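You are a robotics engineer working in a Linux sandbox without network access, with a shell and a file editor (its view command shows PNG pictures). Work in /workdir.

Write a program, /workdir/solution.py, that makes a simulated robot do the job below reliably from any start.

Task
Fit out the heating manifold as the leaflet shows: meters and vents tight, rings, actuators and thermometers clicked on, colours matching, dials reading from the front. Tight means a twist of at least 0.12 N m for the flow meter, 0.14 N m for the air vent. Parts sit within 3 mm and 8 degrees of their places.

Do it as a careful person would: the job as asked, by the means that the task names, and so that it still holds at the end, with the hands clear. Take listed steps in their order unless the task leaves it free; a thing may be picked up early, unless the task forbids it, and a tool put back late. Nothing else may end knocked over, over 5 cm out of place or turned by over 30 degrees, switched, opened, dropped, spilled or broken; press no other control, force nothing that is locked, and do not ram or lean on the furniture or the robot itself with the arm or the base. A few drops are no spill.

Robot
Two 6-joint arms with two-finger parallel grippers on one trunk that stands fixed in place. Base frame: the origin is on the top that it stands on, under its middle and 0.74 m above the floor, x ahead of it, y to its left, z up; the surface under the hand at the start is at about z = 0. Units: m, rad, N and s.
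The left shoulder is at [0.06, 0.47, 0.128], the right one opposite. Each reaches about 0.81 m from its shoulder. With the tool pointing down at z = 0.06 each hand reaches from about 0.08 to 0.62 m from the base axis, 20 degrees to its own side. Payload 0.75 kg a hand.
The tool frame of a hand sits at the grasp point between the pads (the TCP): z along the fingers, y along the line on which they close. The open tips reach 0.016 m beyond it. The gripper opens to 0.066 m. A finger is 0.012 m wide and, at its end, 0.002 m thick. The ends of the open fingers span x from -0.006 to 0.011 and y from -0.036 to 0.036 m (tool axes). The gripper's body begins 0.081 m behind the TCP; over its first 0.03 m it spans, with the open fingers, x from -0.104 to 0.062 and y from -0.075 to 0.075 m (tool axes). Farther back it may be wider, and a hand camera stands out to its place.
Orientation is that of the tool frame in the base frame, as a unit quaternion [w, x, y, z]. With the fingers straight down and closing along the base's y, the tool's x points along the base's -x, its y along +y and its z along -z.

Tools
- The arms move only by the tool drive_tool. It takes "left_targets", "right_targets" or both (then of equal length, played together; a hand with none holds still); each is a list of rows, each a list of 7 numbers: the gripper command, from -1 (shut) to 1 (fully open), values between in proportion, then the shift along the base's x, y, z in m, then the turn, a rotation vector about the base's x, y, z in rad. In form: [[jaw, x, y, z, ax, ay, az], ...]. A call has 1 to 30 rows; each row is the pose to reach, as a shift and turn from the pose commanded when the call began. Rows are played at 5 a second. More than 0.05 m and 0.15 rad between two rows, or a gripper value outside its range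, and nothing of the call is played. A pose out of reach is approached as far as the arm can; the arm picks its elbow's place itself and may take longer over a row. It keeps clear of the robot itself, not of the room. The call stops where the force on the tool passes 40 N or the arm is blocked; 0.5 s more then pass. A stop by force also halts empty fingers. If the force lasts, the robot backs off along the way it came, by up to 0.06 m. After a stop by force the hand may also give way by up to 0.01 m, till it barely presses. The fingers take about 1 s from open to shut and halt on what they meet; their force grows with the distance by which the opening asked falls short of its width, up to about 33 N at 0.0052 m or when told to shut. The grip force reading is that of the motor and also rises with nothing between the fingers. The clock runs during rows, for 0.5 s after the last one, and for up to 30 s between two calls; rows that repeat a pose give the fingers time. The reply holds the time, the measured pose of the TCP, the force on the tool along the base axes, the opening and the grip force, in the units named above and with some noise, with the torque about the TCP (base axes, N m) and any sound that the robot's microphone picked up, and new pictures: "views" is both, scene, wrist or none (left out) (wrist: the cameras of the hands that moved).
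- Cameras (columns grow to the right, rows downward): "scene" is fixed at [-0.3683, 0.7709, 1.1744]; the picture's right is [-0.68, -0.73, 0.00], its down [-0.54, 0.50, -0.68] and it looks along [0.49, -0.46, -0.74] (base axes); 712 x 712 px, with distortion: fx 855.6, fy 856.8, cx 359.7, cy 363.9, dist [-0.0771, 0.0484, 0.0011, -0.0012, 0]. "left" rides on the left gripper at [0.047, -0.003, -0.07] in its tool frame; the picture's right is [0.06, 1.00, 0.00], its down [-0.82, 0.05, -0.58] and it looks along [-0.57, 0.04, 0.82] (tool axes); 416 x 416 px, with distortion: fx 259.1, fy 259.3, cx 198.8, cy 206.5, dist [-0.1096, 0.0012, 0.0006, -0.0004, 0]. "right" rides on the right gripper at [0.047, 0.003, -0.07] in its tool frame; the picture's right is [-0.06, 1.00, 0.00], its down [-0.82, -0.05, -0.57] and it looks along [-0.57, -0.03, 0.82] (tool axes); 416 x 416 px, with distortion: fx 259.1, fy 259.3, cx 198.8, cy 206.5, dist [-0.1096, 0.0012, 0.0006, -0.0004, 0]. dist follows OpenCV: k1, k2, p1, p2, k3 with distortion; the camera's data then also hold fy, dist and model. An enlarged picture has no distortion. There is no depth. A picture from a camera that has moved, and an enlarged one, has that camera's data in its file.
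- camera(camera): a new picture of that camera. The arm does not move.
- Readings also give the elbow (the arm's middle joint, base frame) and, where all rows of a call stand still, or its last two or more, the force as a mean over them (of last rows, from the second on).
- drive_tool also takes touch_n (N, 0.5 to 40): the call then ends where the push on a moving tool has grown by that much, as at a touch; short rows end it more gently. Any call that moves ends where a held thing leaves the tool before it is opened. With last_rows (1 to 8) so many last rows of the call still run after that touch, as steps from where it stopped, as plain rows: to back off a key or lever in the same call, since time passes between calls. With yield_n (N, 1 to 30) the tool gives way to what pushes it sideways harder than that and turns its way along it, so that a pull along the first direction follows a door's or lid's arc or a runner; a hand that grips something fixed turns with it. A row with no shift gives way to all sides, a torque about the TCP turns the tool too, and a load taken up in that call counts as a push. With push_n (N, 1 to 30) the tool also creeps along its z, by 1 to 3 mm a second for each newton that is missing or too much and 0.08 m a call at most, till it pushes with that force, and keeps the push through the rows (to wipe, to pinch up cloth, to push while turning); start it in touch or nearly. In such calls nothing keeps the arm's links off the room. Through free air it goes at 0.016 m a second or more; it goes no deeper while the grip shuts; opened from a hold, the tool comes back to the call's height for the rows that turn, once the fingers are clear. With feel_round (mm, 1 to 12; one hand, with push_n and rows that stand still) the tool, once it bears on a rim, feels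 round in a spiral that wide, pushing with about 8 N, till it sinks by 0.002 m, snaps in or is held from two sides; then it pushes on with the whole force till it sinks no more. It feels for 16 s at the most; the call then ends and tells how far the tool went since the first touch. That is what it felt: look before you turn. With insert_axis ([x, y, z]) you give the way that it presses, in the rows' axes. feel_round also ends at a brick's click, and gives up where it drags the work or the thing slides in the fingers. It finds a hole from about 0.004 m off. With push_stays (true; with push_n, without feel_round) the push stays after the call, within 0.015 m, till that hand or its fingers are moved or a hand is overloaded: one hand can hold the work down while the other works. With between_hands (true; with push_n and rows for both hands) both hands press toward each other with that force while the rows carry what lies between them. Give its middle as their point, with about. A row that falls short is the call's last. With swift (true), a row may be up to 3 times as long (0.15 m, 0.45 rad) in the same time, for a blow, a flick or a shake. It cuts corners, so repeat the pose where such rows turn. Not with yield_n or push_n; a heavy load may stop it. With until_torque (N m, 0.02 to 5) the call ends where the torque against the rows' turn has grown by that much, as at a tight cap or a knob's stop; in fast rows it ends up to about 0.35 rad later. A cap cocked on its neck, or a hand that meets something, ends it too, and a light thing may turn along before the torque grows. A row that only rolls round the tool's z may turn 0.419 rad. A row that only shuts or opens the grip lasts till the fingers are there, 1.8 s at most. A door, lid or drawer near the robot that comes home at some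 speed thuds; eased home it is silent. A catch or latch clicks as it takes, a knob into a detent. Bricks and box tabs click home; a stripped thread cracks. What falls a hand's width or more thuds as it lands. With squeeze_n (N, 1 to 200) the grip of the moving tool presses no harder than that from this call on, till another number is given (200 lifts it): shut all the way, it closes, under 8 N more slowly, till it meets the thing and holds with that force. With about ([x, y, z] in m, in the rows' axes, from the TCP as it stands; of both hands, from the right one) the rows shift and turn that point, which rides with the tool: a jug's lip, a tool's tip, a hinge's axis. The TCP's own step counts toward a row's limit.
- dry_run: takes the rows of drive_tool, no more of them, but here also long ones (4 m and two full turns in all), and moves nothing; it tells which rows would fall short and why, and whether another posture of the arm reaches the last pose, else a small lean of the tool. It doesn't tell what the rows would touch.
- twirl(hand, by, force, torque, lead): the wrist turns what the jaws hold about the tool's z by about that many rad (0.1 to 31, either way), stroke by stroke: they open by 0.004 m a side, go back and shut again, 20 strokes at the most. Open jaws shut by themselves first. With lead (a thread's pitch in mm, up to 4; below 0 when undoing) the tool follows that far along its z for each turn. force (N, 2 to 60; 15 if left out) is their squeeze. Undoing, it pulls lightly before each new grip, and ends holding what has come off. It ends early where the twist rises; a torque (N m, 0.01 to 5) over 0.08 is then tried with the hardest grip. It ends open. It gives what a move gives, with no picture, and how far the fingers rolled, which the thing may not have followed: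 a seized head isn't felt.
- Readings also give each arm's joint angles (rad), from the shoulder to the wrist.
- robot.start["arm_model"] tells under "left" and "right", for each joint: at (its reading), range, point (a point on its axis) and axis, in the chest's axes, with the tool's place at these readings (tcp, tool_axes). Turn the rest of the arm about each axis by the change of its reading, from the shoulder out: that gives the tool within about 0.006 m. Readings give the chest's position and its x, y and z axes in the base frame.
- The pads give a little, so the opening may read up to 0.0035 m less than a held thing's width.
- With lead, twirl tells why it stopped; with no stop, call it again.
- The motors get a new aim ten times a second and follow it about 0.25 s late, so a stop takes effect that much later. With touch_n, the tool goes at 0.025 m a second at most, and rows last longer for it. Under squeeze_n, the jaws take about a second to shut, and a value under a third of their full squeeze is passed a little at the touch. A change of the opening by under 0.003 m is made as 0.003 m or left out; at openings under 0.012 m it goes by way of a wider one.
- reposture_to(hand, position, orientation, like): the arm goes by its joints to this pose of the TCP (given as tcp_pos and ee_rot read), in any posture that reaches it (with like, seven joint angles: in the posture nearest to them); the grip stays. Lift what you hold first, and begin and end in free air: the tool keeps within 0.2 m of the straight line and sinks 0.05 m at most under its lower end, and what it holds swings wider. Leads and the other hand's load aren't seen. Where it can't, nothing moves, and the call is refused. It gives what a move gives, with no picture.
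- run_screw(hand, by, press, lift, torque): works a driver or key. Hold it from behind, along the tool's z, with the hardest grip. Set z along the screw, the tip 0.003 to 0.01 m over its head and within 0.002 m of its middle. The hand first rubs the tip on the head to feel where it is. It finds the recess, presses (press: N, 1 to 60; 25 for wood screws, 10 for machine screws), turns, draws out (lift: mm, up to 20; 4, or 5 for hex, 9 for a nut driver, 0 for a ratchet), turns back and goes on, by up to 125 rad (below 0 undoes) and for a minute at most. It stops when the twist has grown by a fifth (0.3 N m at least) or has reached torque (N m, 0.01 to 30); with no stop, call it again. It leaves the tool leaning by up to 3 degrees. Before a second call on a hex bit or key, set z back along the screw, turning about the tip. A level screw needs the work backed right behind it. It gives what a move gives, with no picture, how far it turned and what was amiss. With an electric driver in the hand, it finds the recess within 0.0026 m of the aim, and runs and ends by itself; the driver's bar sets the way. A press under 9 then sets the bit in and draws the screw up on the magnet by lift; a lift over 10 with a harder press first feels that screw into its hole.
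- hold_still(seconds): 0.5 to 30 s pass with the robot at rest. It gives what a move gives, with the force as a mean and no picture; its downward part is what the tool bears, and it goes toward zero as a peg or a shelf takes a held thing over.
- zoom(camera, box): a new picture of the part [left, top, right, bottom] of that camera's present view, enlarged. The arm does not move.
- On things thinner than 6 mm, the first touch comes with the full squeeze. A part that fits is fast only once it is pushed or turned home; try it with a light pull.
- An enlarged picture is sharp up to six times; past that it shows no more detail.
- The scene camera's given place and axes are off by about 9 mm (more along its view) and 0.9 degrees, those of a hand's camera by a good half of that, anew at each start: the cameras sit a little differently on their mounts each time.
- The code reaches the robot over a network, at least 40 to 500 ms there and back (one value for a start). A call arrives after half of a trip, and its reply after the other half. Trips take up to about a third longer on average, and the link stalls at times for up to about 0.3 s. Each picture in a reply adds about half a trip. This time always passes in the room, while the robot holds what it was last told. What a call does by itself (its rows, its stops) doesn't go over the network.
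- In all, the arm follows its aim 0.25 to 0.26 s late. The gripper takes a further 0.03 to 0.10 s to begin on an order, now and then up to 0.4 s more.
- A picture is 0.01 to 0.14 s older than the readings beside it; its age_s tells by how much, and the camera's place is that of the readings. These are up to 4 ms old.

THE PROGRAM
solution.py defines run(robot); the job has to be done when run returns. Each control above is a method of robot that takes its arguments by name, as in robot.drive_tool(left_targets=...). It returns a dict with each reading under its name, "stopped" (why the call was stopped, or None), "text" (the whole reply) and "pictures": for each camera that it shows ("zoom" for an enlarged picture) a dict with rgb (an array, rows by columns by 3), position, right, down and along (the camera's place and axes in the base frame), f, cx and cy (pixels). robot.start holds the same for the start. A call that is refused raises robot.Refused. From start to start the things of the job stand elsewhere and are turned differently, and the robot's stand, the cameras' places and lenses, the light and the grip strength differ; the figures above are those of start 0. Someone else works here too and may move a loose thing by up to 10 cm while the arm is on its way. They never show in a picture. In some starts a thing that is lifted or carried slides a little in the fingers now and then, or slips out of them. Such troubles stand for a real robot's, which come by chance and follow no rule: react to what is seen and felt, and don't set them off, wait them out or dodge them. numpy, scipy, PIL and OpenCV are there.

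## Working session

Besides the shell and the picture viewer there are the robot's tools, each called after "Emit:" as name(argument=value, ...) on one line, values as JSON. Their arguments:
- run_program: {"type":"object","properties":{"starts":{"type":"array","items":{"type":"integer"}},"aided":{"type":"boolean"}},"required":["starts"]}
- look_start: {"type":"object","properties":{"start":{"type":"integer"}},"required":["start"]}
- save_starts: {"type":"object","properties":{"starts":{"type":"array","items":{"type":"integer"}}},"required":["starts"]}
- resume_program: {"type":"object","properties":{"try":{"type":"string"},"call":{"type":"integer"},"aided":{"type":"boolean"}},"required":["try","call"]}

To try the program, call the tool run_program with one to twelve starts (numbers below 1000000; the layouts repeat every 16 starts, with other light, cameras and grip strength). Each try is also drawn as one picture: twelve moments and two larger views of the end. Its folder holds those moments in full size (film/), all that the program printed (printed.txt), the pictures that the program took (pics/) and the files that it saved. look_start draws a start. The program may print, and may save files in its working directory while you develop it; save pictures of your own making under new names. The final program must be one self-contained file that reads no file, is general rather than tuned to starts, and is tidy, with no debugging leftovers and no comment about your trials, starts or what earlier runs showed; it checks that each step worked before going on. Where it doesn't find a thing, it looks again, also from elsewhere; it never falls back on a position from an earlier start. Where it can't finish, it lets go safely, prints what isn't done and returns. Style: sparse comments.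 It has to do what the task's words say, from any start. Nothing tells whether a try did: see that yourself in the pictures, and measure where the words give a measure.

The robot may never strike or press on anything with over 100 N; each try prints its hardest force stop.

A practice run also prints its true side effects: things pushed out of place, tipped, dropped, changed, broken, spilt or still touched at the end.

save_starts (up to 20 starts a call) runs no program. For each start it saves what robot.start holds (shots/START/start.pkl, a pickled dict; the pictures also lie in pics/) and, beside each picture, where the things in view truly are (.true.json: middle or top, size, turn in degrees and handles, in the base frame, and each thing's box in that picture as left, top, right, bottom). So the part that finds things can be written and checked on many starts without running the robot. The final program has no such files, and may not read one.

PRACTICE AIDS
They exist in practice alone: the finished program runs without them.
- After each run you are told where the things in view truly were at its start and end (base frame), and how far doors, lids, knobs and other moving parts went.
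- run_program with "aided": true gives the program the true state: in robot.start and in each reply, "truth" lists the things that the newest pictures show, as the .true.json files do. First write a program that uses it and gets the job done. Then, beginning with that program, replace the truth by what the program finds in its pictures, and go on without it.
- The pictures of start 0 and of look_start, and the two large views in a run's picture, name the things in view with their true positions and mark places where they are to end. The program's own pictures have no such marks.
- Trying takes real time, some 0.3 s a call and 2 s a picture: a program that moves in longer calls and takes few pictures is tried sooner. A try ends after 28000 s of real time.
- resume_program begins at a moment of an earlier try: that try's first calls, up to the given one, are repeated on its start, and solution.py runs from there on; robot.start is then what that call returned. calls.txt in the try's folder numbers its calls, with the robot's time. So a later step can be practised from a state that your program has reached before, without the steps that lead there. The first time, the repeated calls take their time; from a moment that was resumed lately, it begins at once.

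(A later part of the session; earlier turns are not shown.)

View /workdir/runs/072_start13013/film.png

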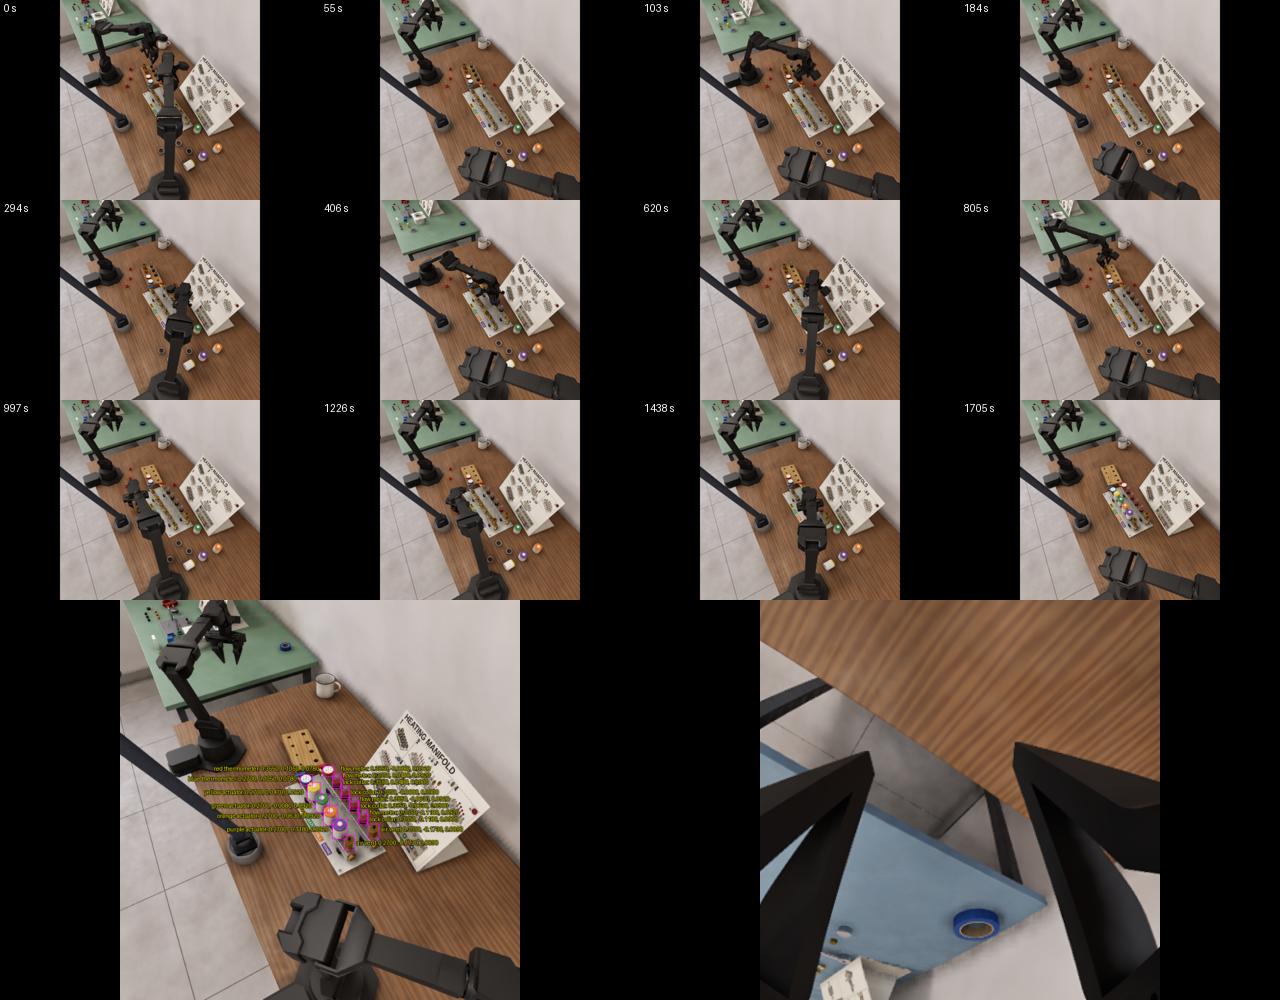

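```bash
cd /workdir && cat runs/072_*/printed.txt; ls runs/072_start13013 runs/072_start13013/film
```

```text
Trying again after: the yellow actuator is not where it was seen
Trying again after: the yellow actuator is not where it was seen
Trying again after: stopped in row 8 (right hand): the held thing left the tool; the commanded pose is now the measured one
runs/072_start13013:
calls.txt
film
film.png
pics
printed.txt
solution.py

runs/072_start13013/film:
00_0s.png
01_55s.png
02_103s.png
03_184s.png
04_294s.png
05_406s.png
06_620s.png
07_805s.png
08_997s.png
09_1226s.png
10_1438s.png
11_1705s.png
```

Emit:
run_program(starts=[12000,14000,14001,14002,14003,14004,14005,14006,14007,14009,14011,14014])

```text
start 12000: the program ran to its end; ended at 1558 s after 1137 calls; force stops 0; side effects: none; picture: runs/073_start12000/film.png
truly, at the start (base frame, m): lock collar middle [0.21, 0.491, 0.006], turned 7.0 degrees; lock collar middle [0.506, 0.5, 0.006], turned 38.0 degrees; lock collar middle [0.073, 0.188, 0.006], turned 140.0 degrees; lock collar middle [0.163, 0.338, 0.006], turned -123.0 degrees; flow meter middle [0.337, 0.561, 0.05], turned -77.0 degrees; valve adapter ring middle [0.129, -0.108, 0.006], turned -89.0 degrees; yellow actuator middle [0.168, -0.322, 0.021], turned -29.0 degrees; flow meter middle [0.349, 0.509, 0.05], turned -77.0 degrees; valve adapter ring middle [0.177, -0.246, 0.006], turned -111.0 degrees; green actuator middle [0.405, -0.174, 0.026], turned -85.0 degrees; flow meter middle [0.36, 0.457, 0.05], turned -77.0 degrees; valve adapter ring middle [0.328, -0.179, 0.006], turned -124.0 degrees; orange actuator middle [0.446, -0.318, 0.026], turned -118.0 degrees; flow meter middle [0.372, 0.406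, 0.05], turned -77.0 degrees; valve adapter ring middle [0.25, -0.255, 0.006], turned -63.0 degrees; purple actuator middle [0.47, -0.181, 0.026], turned -75.0 degrees
truly, at the end (base frame, m): lock collar middle [0.355, 0.092, 0.09], turned -114.0 degrees; lock collar middle [0.355, 0.148, 0.09], turned -97.0 degrees; lock collar middle [0.355, -0.017, 0.09], turned -70.0 degrees; lock collar middle [0.355, 0.037, 0.09], turned 141.0 degrees; flow meter middle [0.355, 0.148, 0.092], turned 133.0 degrees; yellow actuator middle [0.27, 0.147, 0.092], turned 90.0 degrees; flow meter middle [0.355, 0.092, 0.092], turned -153.0 degrees; green actuator middle [0.27, 0.092, 0.092], turned -69.0 degrees; flow meter middle [0.355, 0.037, 0.092], turned -168.0 degrees; orange actuator middle [0.27, 0.037, 0.092], turned -72.0 degrees; flow meter middle [0.355, -0.017, 0.092], turned 15.0 degrees; purple actuator middle [0.27, -0.018, 0.092], turned -44.0 degrees; air vent middle [0.27, -0.073, 0.089], turned -31.0 degrees; red thermometer middle [0.355, 0.205, 0.078], turned -90.0 degrees; air vent middle [0.355, -0.073, 0.089], turned 51.0 degrees; blue thermometer middle [0.27, 0.205, 0.078], turned -90.0 degrees
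Trying again after: the hand did not get to the flow meter

start 14000: the program ran to its end; ended at 1875 s after 1170 calls; force stops 0; side effects: none; picture: runs/073_start14000/film.png
truly, at the start (base frame, m): lock collar middle [0.21, 0.491, 0.006], turned 7.0 degrees; lock collar middle [0.506, 0.5, 0.006], turned 38.0 degrees; lock collar middle [0.073, 0.188, 0.006], turned 140.0 degrees; lock collar middle [0.163, 0.338, 0.006], turned -123.0 degrees; flow meter middle [0.337, 0.561, 0.05], turned -77.0 degrees; valve adapter ring middle [0.129, -0.108, 0.006], turned -89.0 degrees; yellow actuator middle [0.168, -0.322, 0.021], turned -29.0 degrees; flow meter middle [0.349, 0.509, 0.05], turned -77.0 degrees; valve adapter ring middle [0.177, -0.246, 0.006], turned -111.0 degrees; green actuator middle [0.405, -0.174, 0.026], turned -85.0 degrees; flow meter middle [0.36, 0.457, 0.05], turned -77.0 degrees; valve adapter ring middle [0.328, -0.179, 0.006], turned -124.0 degrees; orange actuator middle [0.446, -0.318, 0.026], turned -118.0 degrees; flow meter middle [0.372, 0.406, 0.05], turned -77.0 degrees; valve adapter ring middle [0.25, -0.255, 0.006], turned -63.0 degrees; purple actuator middle [0.47, -0.181, 0.026], turned -75.0 degrees
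truly, at the end (base frame, m): lock collar middle [0.355, 0.093, 0.09], turned -113.0 degrees; lock collar middle [0.354, 0.148, 0.09], turned -106.0 degrees; lock collar middle [0.355, -0.017, 0.09], turned -69.0 degrees; lock collar middle [0.355, 0.038, 0.09], turned 162.0 degrees; flow meter middle [0.355, 0.148, 0.092], turned 165.0 degrees; yellow actuator middle [0.27, 0.147, 0.092], turned -40.0 degrees; flow meter middle [0.355, 0.093, 0.092], turned 103.0 degrees; green actuator middle [0.27, 0.092, 0.092], turned -65.0 degrees; flow meter middle [0.355, 0.038, 0.092], turned -153.0 degrees; orange actuator middle [0.27, 0.038, 0.092], turned -68.0 degrees; flow meter middle [0.355, -0.017, 0.092], turned 132.0 degrees; purple actuator middle [0.27, -0.018, 0.092], turned -45.0 degrees; air vent middle [0.27, -0.073, 0.089], turned -39.0 degrees; red thermometer middle [0.355, 0.205, 0.078], turned -90.0 degrees; air vent middle [0.355, -0.073, 0.089], turned -119.0 degrees; blue thermometer middle [0.27, 0.205, 0.078], turned -90.0 degrees
Trying again after: stopped in row 5 (left hand): the held thing left the tool; the commanded pose is now the measured one

start 14001: the program ran to its end; ended at 1852 s after 1201 calls; force stops 0; side effects: none; picture: runs/073_start14001/film.png
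truly, at the start (base frame, m): lock collar middle [0.201, 0.228, 0.006], turned -72.0 degrees; lock collar middle [0.142, -0.04, 0.006], turned 150.0 degrees; lock collar middle [0.181, 0.465, 0.006], turned 98.0 degrees; lock collar middle [0.159, 0.371, 0.006], turned 152.0 degrees; flow meter middle [0.403, 0.392, 0.05], turned -91.0 degrees; valve adapter ring middle [0.166, -0.173, 0.006], turned -106.0 degrees; yellow actuator middle [0.127, -0.296, 0.026], turned -128.0 degrees; flow meter middle [0.402, 0.339, 0.05], turned -91.0 degrees; valve adapter ring middle [0.222, -0.308, 0.006], turned -74.0 degrees; green actuator middle [0.38, -0.289, 0.021], turned -179.0 degrees; flow meter middle [0.401, 0.286, 0.05], turned -91.0 degrees; valve adapter ring middle [0.31, -0.27, 0.006], turned -71.0 degrees; orange actuator middle [0.226, -0.427, 0.026], turned -98.0 degrees; flow meter middle [0.4, 0.233, 0.05], turned -91.0 degrees; valve adapter ring middle [0.309, -0.329, 0.006], turned -75.0 degrees; purple actuator middle [0.334, -0.406, 0.026], turned -87.0 degrees
truly, at the end (base frame, m): lock collar middle [0.355, -0.007, 0.09], turned -102.0 degrees; lock collar middle [0.355, -0.118, 0.09], turned 165.0 degrees; lock collar middle [0.355, 0.048, 0.09], turned -7.0 degrees; lock collar middle [0.355, -0.063, 0.09], turned -59.0 degrees; flow meter middle [0.355, 0.048, 0.092], turned -166.0 degrees; yellow actuator middle [0.27, 0.047, 0.092], turned 128.0 degrees; flow meter middle [0.355, -0.007, 0.092], turned -136.0 degrees; green actuator middle [0.27, -0.008, 0.092], turned 1.0 degrees; flow meter middle [0.355, -0.063, 0.092], turned 73.0 degrees; orange actuator middle [0.27, -0.062, 0.092], turned -53.0 degrees; flow meter middle [0.355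, -0.118, 0.092], turned -105.0 degrees; purple actuator middle [0.27, -0.118, 0.092], turned -42.0 degrees; air vent middle [0.27, -0.173, 0.089], turned 164.0 degrees; red thermometer middle [0.355, 0.105, 0.078], turned -90.0 degrees; air vent middle [0.355, -0.173, 0.089], turned -131.0 degrees; blue thermometer middle [0.27, 0.105, 0.078], turned -91.0 degrees

start 14002: the program ran to its end; ended at 1745 s after 1224 calls; force stops 0; side effects: none; picture: runs/073_start14002/film.png
truly, at the start (base frame, m): lock collar middle [0.263, 0.373, 0.006], turned 156.0 degrees; lock collar middle [0.259, 0.27, 0.006], turned -166.0 degrees; lock collar middle [0.196, 0.245, 0.006], turned -73.0 degrees; lock collar middle [0.189, 0.533, 0.006], turned 108.0 degrees; flow meter middle [0.414, 0.468, 0.05], turned -91.0 degrees; valve adapter ring middle [0.178, -0.217, 0.006], turned -99.0 degrees; yellow actuator middle [0.13, -0.296, 0.026], turned -125.0 degrees; flow meter middle [0.414, 0.415, 0.05], turned -91.0 degrees; valve adapter ring middle [0.276, -0.345, 0.006], turned -88.0 degrees; green actuator middle [0.376, -0.217, 0.021], turned 11.0 degrees; flow meter middle [0.413, 0.362, 0.05], turned -91.0 degrees; valve adapter ring middle [0.269, -0.21, 0.006], turned -80.0 degrees; orange actuator middle [0.372, -0.404, 0.021], turned 59.0 degrees; flow meter middle [0.412, 0.309, 0.05], turned -91.0 degrees; valve adapter ring middle [0.305, -0.275, 0.006], turned -110.0 degrees; purple actuator middle [0.393, -0.29, 0.026], turned -105.0 degrees
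truly, at the end (base frame, m): lock collar middle [0.355, 0.042, 0.09], turned 66.0 degrees; lock collar middle [0.355, -0.068, 0.09], turned 179.0 degrees; lock collar middle [0.355, -0.012, 0.09], turned -164.0 degrees; lock collar middle [0.354, 0.098, 0.09], turned -13.0 degrees; flow meter middle [0.355, 0.098, 0.092], turned 169.0 degrees; yellow actuator middle [0.27, 0.098, 0.092], turned -140.0 degrees; flow meter middle [0.355, 0.043, 0.092], turned -149.0 degrees; green actuator middle [0.27, 0.043, 0.092], turned 165.0 degrees; flow meter middle [0.355, -0.012, 0.092], turned 80.0 degrees; orange actuator middle [0.27, -0.012, 0.092], turned 58.0 degrees; flow meter middle [0.355, -0.067, 0.092], turned 44.0 degrees; purple actuator middle [0.27, -0.067, 0.092], turned -76.0 degrees; air vent middle [0.27, -0.123, 0.089], turned -163.0 degrees; red thermometer middle [0.355, 0.155, 0.078], turned -91.0 degrees; air vent middle [0.355, -0.123, 0.089], turned -106.0 degrees; blue thermometer middle [0.27, 0.155, 0.078], turned -91.0 degrees

start 14003: the program ran to its end; ended at 1404 s after 1067 calls; force stops 0; side effects: none; picture: runs/073_start14003/film.png
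truly, at the start (base frame, m): lock collar middle [0.449, 0.44, 0.006], turned 16.0 degrees; lock collar middle [0.188, 0.312, 0.006], turned -124.0 degrees; lock collar middle [0.364, 0.141, 0.006], turned 166.0 degrees; lock collar middle [0.23, 0.525, 0.006], turned 46.0 degrees; flow meter middle [0.335, 0.449, 0.05], turned -85.0 degrees; valve adapter ring middle [0.082, -0.102, 0.006], turned -140.0 degrees; yellow actuator middle [0.076, -0.321, 0.026], turned -108.0 degrees; flow meter middle [0.34, 0.396, 0.05], turned -85.0 degrees; valve adapter ring middle [0.188, -0.259, 0.006], turned -106.0 degrees; green actuator middle [0.353, -0.227, 0.026], turned -126.0 degrees; flow meter middle [0.345, 0.344, 0.05], turned -85.0 degrees; valve adapter ring middle [0.229, -0.202, 0.006], turned -97.0 degrees; flow meter middle [0.35, 0.291, 0.05], turned -85.0 degrees; valve adapter ring middle [0.155, -0.19, 0.006], turned -119.0 degrees; purple actuator middle [0.372, -0.301, 0.026], turned -75.0 degrees; air vent middle [0.276, 0.443, 0.047], turned -85.0 degrees
truly, at the end (base frame, m): lock collar middle [0.305, 0.043, 0.09], turned -105.0 degrees; lock collar middle [0.305, -0.012, 0.09], turned 147.0 degrees; lock collar middle [0.305, -0.067, 0.09], turned -119.0 degrees; lock collar middle [0.305, 0.098, 0.09], turned -60.0 degrees; flow meter middle [0.305, 0.098, 0.092], turned 172.0 degrees; yellow actuator middle [0.22, 0.098, 0.092], turned 88.0 degrees; flow meter middle [0.305, 0.043, 0.092], turned -145.0 degrees; green actuator middle [0.22, 0.043, 0.092], turned -91.0 degrees; flow meter middle [0.305, -0.012, 0.092], turned -146.0 degrees; orange actuator middle [0.22, -0.012, 0.092], turned -86.0 degrees; flow meter middle [0.305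, -0.067, 0.092], turned 36.0 degrees; purple actuator middle [0.22, -0.068, 0.092], turned -45.0 degrees; air vent middle [0.22, -0.123, 0.089], turned 6.0 degrees; red thermometer middle [0.305, 0.155, 0.078], turned -91.0 degrees; air vent middle [0.305, -0.123, 0.089], turned 23.0 degrees; blue thermometer middle [0.22, 0.155, 0.079], turned -90.0 degrees

start 14004: the program ran to its end; ended at 1804 s after 1252 calls; force stops 0; side effects: none; picture: runs/073_start14004/film.png
truly, at the start (base frame, m): lock collar middle [0.524, 0.463, 0.006], turned 42.0 degrees; lock collar middle [0.173, 0.29, 0.006], turned 76.0 degrees; lock collar middle [0.191, 0.146, 0.006], turned 160.0 degrees; lock collar middle [0.061, 0.308, 0.006], turned -129.0 degrees; flow meter middle [0.357, 0.435, 0.05], turned -108.0 degrees; valve adapter ring middle [0.167, -0.209, 0.006], turned -96.0 degrees; yellow actuator middle [0.209, -0.406, 0.026], turned -97.0 degrees; flow meter middle [0.341, 0.385, 0.05], turned -108.0 degrees; valve adapter ring middle [0.19, -0.314, 0.006], turned -115.0 degrees; green actuator middle [0.377, -0.278, 0.026], turned -78.0 degrees; flow meter middle [0.325, 0.334, 0.05], turned -108.0 degrees; valve adapter ring middle [0.314, -0.287, 0.006], turned -86.0 degrees; orange actuator middle [0.371, -0.438, 0.026], turned -108.0 degrees; flow meter middle [0.308, 0.284, 0.05], turned -108.0 degrees; valve adapter ring middle [0.317, -0.361, 0.006], turned -72.0 degrees; purple actuator middle [0.461, -0.374, 0.026], turned -75.0 degrees
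truly, at the end (base frame, m): lock collar middle [0.355, 0.047, 0.09], turned -94.0 degrees; lock collar middle [0.354, -0.062, 0.09], turned -164.0 degrees; lock collar middle [0.355, -0.117, 0.09], turned 175.0 degrees; lock collar middle [0.355, -0.007, 0.09], turned 140.0 degrees; flow meter middle [0.355, 0.048, 0.092], turned 163.0 degrees; yellow actuator middle [0.27, 0.048, 0.092], turned -156.0 degrees; flow meter middle [0.355, -0.007, 0.092], turned 86.0 degrees; green actuator middle [0.27, -0.007, 0.092], turned -34.0 degrees; flow meter middle [0.355, -0.062, 0.092], turned 85.0 degrees; orange actuator middle [0.27, -0.062, 0.092], turned -80.0 degrees; flow meter middle [0.355, -0.117, 0.092], turned -123.0 degrees; purple actuator middle [0.27, -0.117, 0.092], turned -31.0 degrees; air vent middle [0.27, -0.173, 0.089], turned 165.0 degrees; red thermometer middle [0.355, 0.105, 0.078], turned -90.0 degrees; air vent middle [0.355, -0.173, 0.089], turned 178.0 degrees; blue thermometer middle [0.27, 0.105, 0.078], turned -90.0 degrees
Trying again after: stopped in row 9 (right hand): the held thing left the tool; the commanded pose is now the measured one

start 14005: the program ran to its end; ended at 1822 s after 1275 calls; force stops 0; side effects: none; picture: runs/073_start14005/film.png
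truly, at the start (base frame, m): lock collar middle [0.237, 0.46, 0.006], turned -151.0 degrees; lock collar middle [0.195, 0.359, 0.006], turned -134.0 degrees; lock collar middle [0.144, 0.297, 0.006], turned -20.0 degrees; lock collar middle [0.464, 0.139, 0.006], turned 61.0 degrees; flow meter middle [0.392, 0.378, 0.05], turned -99.0 degrees; valve adapter ring middle [0.134, -0.265, 0.006], turned -74.0 degrees; yellow actuator middle [0.226, -0.41, 0.021], turned -179.0 degrees; flow meter middle [0.384, 0.325, 0.05], turned -99.0 degrees; valve adapter ring middle [0.154, -0.333, 0.006], turned -91.0 degrees; green actuator middle [0.39, -0.254, 0.026], turned -84.0 degrees; flow meter middle [0.376, 0.273, 0.05], turned -99.0 degrees; valve adapter ring middle [0.245, -0.273, 0.006], turned -136.0 degrees; orange actuator middle [0.419, -0.411, 0.026], turned -81.0 degrees; flow meter middle [0.368, 0.22, 0.05], turned -99.0 degrees; valve adapter ring middle [0.272, -0.344, 0.006], turned -101.0 degrees; purple actuator middle [0.319, -0.407, 0.026], turned -68.0 degrees
truly, at the end (base frame, m): lock collar middle [0.355, 0.048, 0.09], turned 119.0 degrees; lock collar middle [0.355, -0.007, 0.09], turned 45.0 degrees; lock collar middle [0.356, -0.062, 0.09], turned 10.0 degrees; lock collar middle [0.356, -0.118, 0.09], turned 31.0 degrees; flow meter middle [0.355, 0.048, 0.092], turned 174.0 degrees; yellow actuator middle [0.27, 0.048, 0.092], turned 58.0 degrees; flow meter middle [0.355, -0.007, 0.092], turned -112.0 degrees; green actuator middle [0.27, -0.007, 0.092], turned -99.0 degrees; flow meter middle [0.355, -0.062, 0.092], turned 102.0 degrees; orange actuator middle [0.27, -0.062, 0.092], turned -21.0 degrees; flow meter middle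 [0.355, -0.117, 0.092], turned -98.0 degrees; purple actuator middle [0.27, -0.117, 0.092], turned -23.0 degrees; air vent middle [0.27, -0.173, 0.089], turned 174.0 degrees; red thermometer middle [0.355, 0.105, 0.078], turned -90.0 degrees; air vent middle [0.355, -0.173, 0.089], turned -93.0 degrees; blue thermometer middle [0.27, 0.105, 0.078], turned -90.0 degrees

start 14006: the program ran to its end; ended at 1595 s after 1197 calls; force stops 0; side effects: none; picture: runs/073_start14006/film.png
truly, at the start (base frame, m): lock collar middle [0.413, 0.526, 0.006], turned 43.0 degrees; lock collar middle [0.431, 0.633, 0.006], turned 39.0 degrees; lock collar middle [0.12, 0.589, 0.006], turned -148.0 degrees; lock collar middle [0.164, 0.779, 0.006], turned 89.0 degrees; flow meter middle [0.268, 0.643, 0.05], turned -81.0 degrees; valve adapter ring middle [0.118, 0.016, 0.006], turned -108.0 degrees; yellow actuator middle [0.092, -0.162, 0.026], turned -122.0 degrees; flow meter middle [0.276, 0.59, 0.05], turned -81.0 degrees; valve adapter ring middle [0.171, -0.133, 0.006], turned 26.0 degrees; green actuator middle [0.441, -0.009, 0.026], turned -118.0 degrees; flow meter middle [0.283, 0.538, 0.05], turned -81.0 degrees; valve adapter ring middle [0.195, -0.029, 0.006], turned -93.0 degrees; orange actuator middle [0.199, -0.213, 0.021], turned 81.0 degrees; flow meter middle [0.291, 0.485, 0.05], turned -81.0 degrees; valve adapter ring middle [0.246, -0.085, 0.006], turned -76.0 degrees; purple actuator middle [0.402, -0.107, 0.026], turned -94.0 degrees
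truly, at the end (base frame, m): lock collar middle [0.306, 0.133, 0.09], turned 44.0 degrees; lock collar middle [0.305, 0.243, 0.09], turned -125.0 degrees; lock collar middle [0.304, 0.188, 0.09], turned 48.0 degrees; lock collar middle [0.305, 0.297, 0.09], turned -61.0 degrees; flow meter middle [0.305, 0.297, 0.092], turned 128.0 degrees; yellow actuator middle [0.22, 0.298, 0.092], turned -122.0 degrees; flow meter middle [0.305, 0.243, 0.092], turned 114.0 degrees; green actuator middle [0.22, 0.243, 0.092], turned 16.0 degrees; flow meter middle [0.305, 0.188, 0.092], turned 72.0 degrees; orange actuator middle [0.22, 0.188, 0.092], turned 15.0 degrees; flow meter middle [0.305, 0.133, 0.092], turned 25.0 degrees; purple actuator middle [0.22, 0.133, 0.092], turned 71.0 degrees; air vent middle [0.22, 0.077, 0.089], turned -118.0 degrees; red thermometer middle [0.305, 0.355, 0.078], turned -91.0 degrees; air vent middle [0.305, 0.077, 0.089], turned -80.0 degrees; blue thermometer middle [0.22, 0.355, 0.078], turned -90.0 degrees

start 14007: the program ran to its end; ended at 1614 s after 1185 calls; force stops 0; side effects: none; picture: runs/073_start14007/film.png
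truly, at the start (base frame, m): lock collar middle [0.141, 0.104, 0.006], turned 6.0 degrees; lock collar middle [0.558, 0.39, 0.006], turned 94.0 degrees; lock collar middle [0.52, 0.313, 0.006], turned 45.0 degrees; lock collar middle [0.181, -0.088, 0.006], turned 168.0 degrees; flow meter middle [0.4, 0.386, 0.05], turned -101.0 degrees; valve adapter ring middle [0.204, -0.289, 0.006], turned -122.0 degrees; yellow actuator middle [0.223, -0.454, 0.026], turned -86.0 degrees; flow meter middle [0.389, 0.334, 0.05], turned -101.0 degrees; valve adapter ring middle [0.099, -0.322, 0.006], turned -64.0 degrees; green actuator middle [0.402, -0.285, 0.026], turned -79.0 degrees; flow meter middle [0.379, 0.282, 0.05], turned -101.0 degrees; valve adapter ring middle [0.277, -0.268, 0.006], turned -76.0 degrees; orange actuator middle [0.307, -0.412, 0.026], turned -79.0 degrees; flow meter middle [0.369, 0.23, 0.05], turned -101.0 degrees; valve adapter ring middle [0.29, -0.348, 0.006], turned -89.0 degrees; purple actuator middle [0.473, -0.324, 0.026], turned -80.0 degrees
truly, at the end (base frame, m): lock collar middle [0.355, -0.063, 0.09], turned 35.0 degrees; lock collar middle [0.355, 0.047, 0.09], turned -41.0 degrees; lock collar middle [0.356, -0.008, 0.09], turned -45.0 degrees; lock collar middle [0.355, -0.118, 0.09], turned -117.0 degrees; flow meter middle [0.355, 0.047, 0.092], turned -173.0 degrees; yellow actuator middle [0.27, 0.047, 0.092], turned -115.0 degrees; flow meter middle [0.355, -0.008, 0.092], turned 64.0 degrees; green actuator middle [0.27, -0.008, 0.092], turned -50.0 degrees; flow meter middle [0.355, -0.063, 0.092], turned 93.0 degrees; orange actuator middle [0.27, -0.062, 0.092], turned -34.0 degrees; flow meter middle [0.355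, -0.118, 0.092], turned -86.0 degrees; purple actuator middle [0.27, -0.118, 0.092], turned -35.0 degrees; air vent middle [0.27, -0.173, 0.089], turned -155.0 degrees; red thermometer middle [0.355, 0.105, 0.078], turned -90.0 degrees; air vent middle [0.355, -0.173, 0.089], turned -155.0 degrees; blue thermometer middle [0.27, 0.105, 0.078], turned -90.0 degrees

start 14009: the program ran to its end; ended at 7110 s after 3609 calls; force stops 0; side effects: none; picture: runs/073_start14009/film.png
truly, at the start (base frame, m): lock collar middle [0.027, 0.254, 0.006], turned -130.0 degrees; lock collar middle [0.275, 0.22, 0.006], turned 87.0 degrees; lock collar middle [0.162, 0.147, 0.006], turned 173.0 degrees; lock collar middle [0.202, 0.463, 0.006], turned 153.0 degrees; flow meter middle [0.42, 0.414, 0.05], turned -76.0 degrees; valve adapter ring middle [0.172, -0.259, 0.006], turned -89.0 degrees; yellow actuator middle [0.139, -0.323, 0.026], turned -66.0 degrees; flow meter middle [0.434, 0.363, 0.05], turned -76.0 degrees; valve adapter ring middle [0.236, -0.29, 0.006], turned -116.0 degrees; green actuator middle [0.366, -0.276, 0.026], turned -76.0 degrees; flow meter middle [0.447, 0.311, 0.05], turned -76.0 degrees; valve adapter ring middle [0.303, -0.254, 0.006], turned -92.0 degrees; orange actuator middle [0.299, -0.47, 0.021], turned 61.0 degrees; flow meter middle [0.46, 0.26, 0.05], turned -76.0 degrees; valve adapter ring middle [0.308, -0.349, 0.006], turned -110.0 degrees; purple actuator middle [0.392, -0.394, 0.026], turned -121.0 degrees
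truly, at the end (base frame, m): lock collar middle [0.355, -0.008, 0.09], turned -131.0 degrees; lock collar middle [0.354, -0.062, 0.09], turned -167.0 degrees; lock collar middle [0.355, -0.118, 0.09], turned -167.0 degrees; lock collar middle [0.202, 0.463, 0.006], turned 153.0 degrees; flow meter middle [0.355, -0.008, 0.092], turned 154.0 degrees; yellow actuator middle [0.27, 0.047, 0.092], turned -155.0 degrees; flow meter middle [0.355, -0.062, 0.092], turned -89.0 degrees; green actuator middle [0.27, -0.008, 0.092], turned -91.0 degrees; orange actuator middle [0.27, -0.063, 0.092], turned 44.0 degrees; flow meter middle [0.355, -0.118, 0.092], turned -99.0 degrees; purple actuator middle [0.27, -0.118, 0.092], turned -76.0 degrees; air vent middle [0.27, -0.173, 0.089], turned -161.0 degrees; red thermometer middle [0.355, 0.105, 0.078], turned -90.0 degrees; air vent middle [0.355, -0.173, 0.089], turned -120.0 degrees; blue thermometer middle [0.27, 0.105, 0.078], turned -91.0 degrees; enamel mug middle [0.63, 0.6, 0.04], turned -50.0 degrees
Trying again after: the flow meter for orange is not in its place
Trying again after: no flow meter can be taken
Trying again after: no flow meter can be taken
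Trying again after: no flow meter can be taken
Trying again after: no flow meter can be taken
Trying again after: no flow meter can be taken
Trying again after: no flow meter can be taken
Trying again after: no flow meter can be taken
Trying again after: no flow meter can be taken
Trying again after: no flow meter can be taken
Trying again after: no flow meter can be taken
Trying again after: no flow meter can be taken
Trying again after: no flow meter can be taken
Trying again after: no flow meter can be taken
Trying again after: no flow meter can be taken
Trying again after: no flow meter can be taken
Trying again after: no flow meter can be taken
Trying again after: no flow meter can be taken
Trying again after: no flow meter can be taken
Trying again after: no flow meter can be taken
Trying again after: no flow meter can be taken
Trying again after: no flow meter can be taken
Trying again after: no flow meter can be taken
Trying again after: no flow meter can be taken
Trying again after: no flow meter can be taken
Not done: flow meter for yellow
Not done: lock collar for yellow

start 14011: the program ran to its end; ended at 1582 s after 1188 calls; force stops 0; side effects: none; picture: runs/073_start14011/film.png
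truly, at the start (base frame, m): lock collar middle [0.161, 0.255, 0.006], turned 46.0 degrees; lock collar middle [0.604, 0.357, 0.006], turned 56.0 degrees; lock collar middle [0.467, 0.549, 0.006], turned -64.0 degrees; lock collar middle [0.16, -0.06, 0.006], turned 22.0 degrees; flow meter middle [0.376, 0.463, 0.05], turned -100.0 degrees; valve adapter ring middle [0.201, -0.214, 0.006], turned -104.0 degrees; yellow actuator middle [0.137, -0.253, 0.026], turned -80.0 degrees; flow meter middle [0.367, 0.411, 0.05], turned -100.0 degrees; valve adapter ring middle [0.241, -0.305, 0.006], turned -98.0 degrees; green actuator middle [0.425, -0.221, 0.021], turned 137.0 degrees; flow meter middle [0.358, 0.359, 0.05], turned -100.0 degrees; valve adapter ring middle [0.305, -0.208, 0.006], turned -75.0 degrees; orange actuator middle [0.269, -0.396, 0.026], turned -95.0 degrees; flow meter middle [0.349, 0.307, 0.05], turned -100.0 degrees; valve adapter ring middle [0.34, -0.285, 0.006], turned -90.0 degrees; purple actuator middle [0.4, -0.344, 0.026], turned -86.0 degrees
truly, at the end (base frame, m): lock collar middle [0.355, -0.012, 0.09], turned 15.0 degrees; lock collar middle [0.355, 0.042, 0.09], turned -170.0 degrees; lock collar middle [0.354, 0.098, 0.09], turned 162.0 degrees; lock collar middle [0.355, -0.068, 0.09], turned 37.0 degrees; flow meter middle [0.355, 0.098, 0.092], turned 176.0 degrees; yellow actuator middle [0.27, 0.098, 0.092], turned -95.0 degrees; flow meter middle [0.355, 0.043, 0.092], turned -160.0 degrees; green actuator middle [0.27, 0.043, 0.092], turned 107.0 degrees; flow meter middle [0.355, -0.012, 0.092], turned 95.0 degrees; orange actuator middle [0.27, -0.012, 0.092], turned -65.0 degrees; flow meter middle [0.355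, -0.067, 0.092], turned 97.0 degrees; purple actuator middle [0.27, -0.067, 0.092], turned -57.0 degrees; air vent middle [0.27, -0.123, 0.089], turned 153.0 degrees; red thermometer middle [0.355, 0.155, 0.078], turned -90.0 degrees; air vent middle [0.355, -0.123, 0.089], turned -172.0 degrees; blue thermometer middle [0.27, 0.155, 0.078], turned -91.0 degrees
Trying again after: the hand did not get to the flow meter

start 14014: the program ran to its end; ended at 1940 s after 1259 calls; force stops 0; side effects: none; picture: runs/073_start14014/film.png
truly, at the start (base frame, m): lock collar middle [0.25, 0.434, 0.006], turned 3.0 degrees; lock collar middle [0.136, 0.193, 0.006], turned -180.0 degrees; lock collar middle [0.463, 0.15, 0.006], turned 161.0 degrees; lock collar middle [0.103, 0.343, 0.006], turned -121.0 degrees; flow meter middle [0.489, 0.399, 0.05], turned -95.0 degrees; valve adapter ring middle [0.14, -0.255, 0.006], turned -117.0 degrees; yellow actuator middle [0.161, -0.344, 0.021], turned 145.0 degrees; flow meter middle [0.484, 0.347, 0.05], turned -95.0 degrees; valve adapter ring middle [0.238, -0.328, 0.006], turned -124.0 degrees; green actuator middle [0.382, -0.264, 0.026], turned -76.0 degrees; flow meter middle [0.48, 0.294, 0.05], turned -95.0 degrees; valve adapter ring middle [0.316, -0.288, 0.006], turned -80.0 degrees; orange actuator middle [0.354, -0.466, 0.021], turned -175.0 degrees; flow meter middle [0.475, 0.241, 0.05], turned -95.0 degrees; valve adapter ring middle [0.241, -0.256, 0.006], turned -74.0 degrees; purple actuator middle [0.422, -0.376, 0.026], turned -112.0 degrees
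truly, at the end (base frame, m): lock collar middle [0.355, 0.048, 0.09], turned -87.0 degrees; lock collar middle [0.354, -0.118, 0.09], turned -90.0 degrees; lock collar middle [0.354, -0.008, 0.09], turned -64.0 degrees; lock collar middle [0.355, -0.062, 0.09], turned 59.0 degrees; flow meter middle [0.355, 0.048, 0.092], turned 175.0 degrees; yellow actuator middle [0.27, 0.048, 0.092], turned -117.0 degrees; flow meter middle [0.355, -0.008, 0.092], turned 83.0 degrees; green actuator middle [0.27, -0.008, 0.092], turned -90.0 degrees; flow meter middle [0.355, -0.062, 0.092], turned 83.0 degrees; orange actuator middle [0.27, -0.063, 0.092], turned -180.0 degrees; flow meter middle [0.355, -0.118, 0.092], turned -110.0 degrees; purple actuator middle [0.27, -0.117, 0.092], turned -52.0 degrees; air vent middle [0.27, -0.173, 0.089], turned -169.0 degrees; red thermometer middle [0.355, 0.105, 0.078], turned -91.0 degrees; air vent middle [0.355, -0.173, 0.089], turned -104.0 degrees; blue thermometer middle [0.27, 0.105, 0.078], turned -90.0 degrees
```

```bash
cd /workdir && cmp solution.py old/final_072.py && cmp solution.py runs/073_start14009/solution.py && echo same && head -3 runs/073_start14009/printed.txt && grep -n -i "thud\|left the tool\|heard" runs/073_start14009/calls.txt | head -8; sed -n 1,3p runs/073_start14009/calls.txt | cut -c1-200; ls runs/073_start14009/film; ls runs/073_start14009/pics | grep png | sort -n | sed -n 20,75p | tr '\n' ' '; cat dev/mix.py
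```

```text
same
Trying again after: the flow meter for orange is not in its place
Trying again after: no flow meter can be taken
Trying again after: no flow meter can be taken
1 0.8 s reposture_to
2 6.4 s drive_tool
3 7.2 s reposture_to
00_0s.png
01_118s.png
02_302s.png
03_741s.png
04_1136s.png
05_1737s.png
06_2644s.png
07_3262s.png
08_4007s.png
09_4934s.png
10_6066s.png
11_7110s.png
039_left.png 042_left.png 044_left.png 045_left.png 048_left.png 049_left.png 051_left.png 052_left.png 055_left.png 056_left.png 059_left.png 060_left.png 063_left.png 064_left.png 065_left.png 070_right.png 071_right.png 074_right.png 078_left.png 079_left.png 083_right.png 084_right.png 088_left.png 091_left.png 092_left.png 095_left.png 106_left.png 107_left.png 116_left.png 117_left.png 122_right.png 134_right.png 135_right.png 144_right.png 146_right.png 147_right.png 169_right.png 170_right.png 192_right.png 193_right.png 219_right.png 220_right.png 244_right.png 247_left.png 257_left.png 258_left.png 269_left.png 270_left.png 272_left.png 273_left.png 274_left.png 279_left.png 280_left.png 286_right.png 292_left.png 293_left.png import sys,cv2,numpy as np,glob
ims=[]
for a in sys.argv[1:]:
    if 'start' in a: run=a; continue
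    f=glob.glob(f'/workdir/runs/{run}/pics/{int(a):03d}_*.png')[0]
    im=cv2.resize(cv2.imread(f),(416,416)); cv2.putText(im,run[-4:]+' '+f.split('/')[-1],(5,15),0,0.5,(0,255,255),1); ims.append(im)
c=4
while len(ims)%c: ims.append(np.zeros_like(ims[0]))
cv2.imwrite('/workdir/v/a.png',np.vstack([np.hstack(ims[i:i+c]) for i in range(0,len(ims),c)]))
```

View /workdir/runs/073_start14009/film.png

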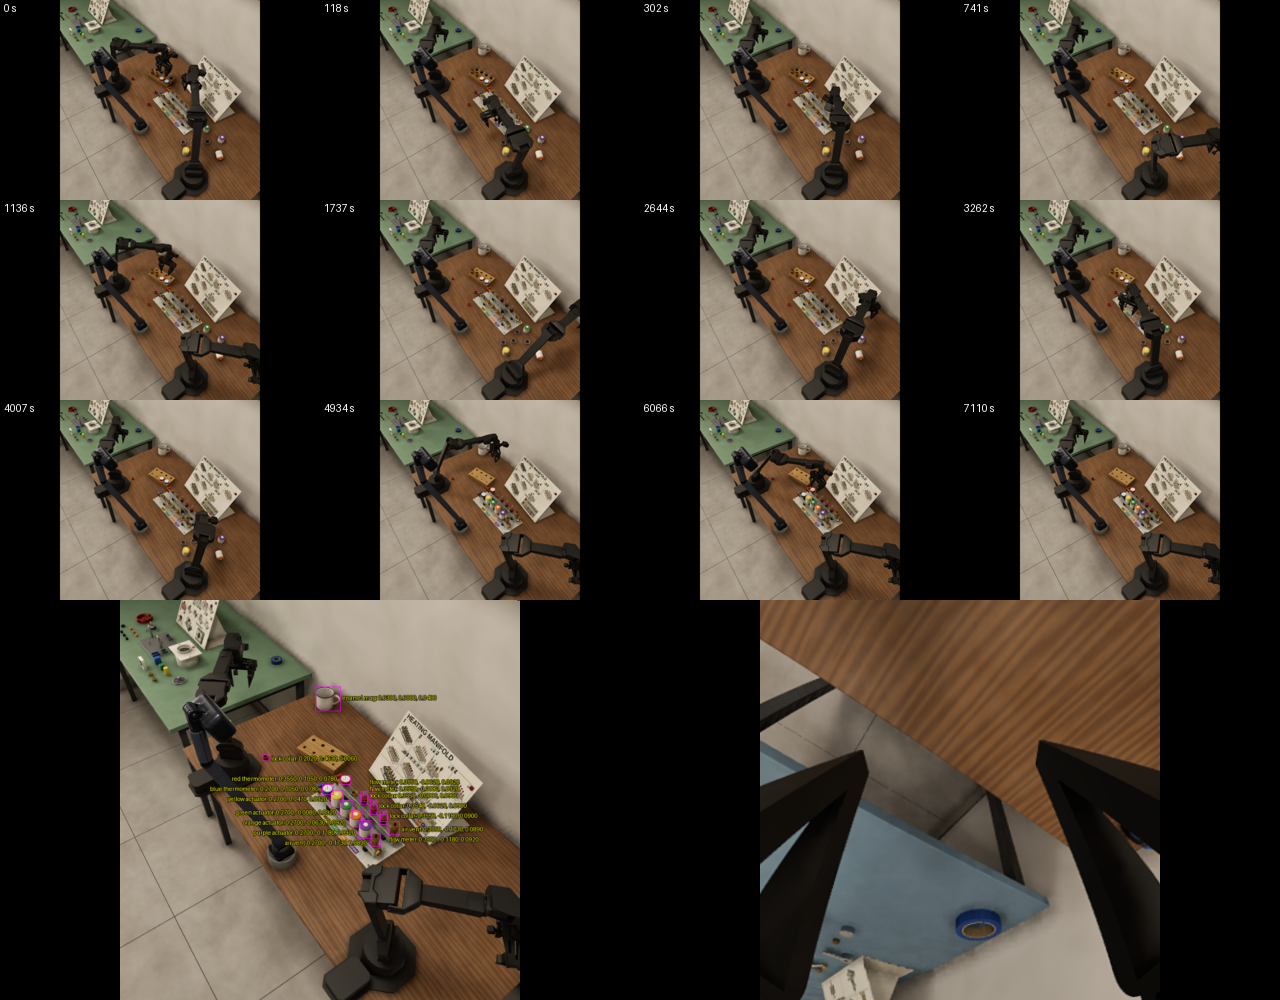

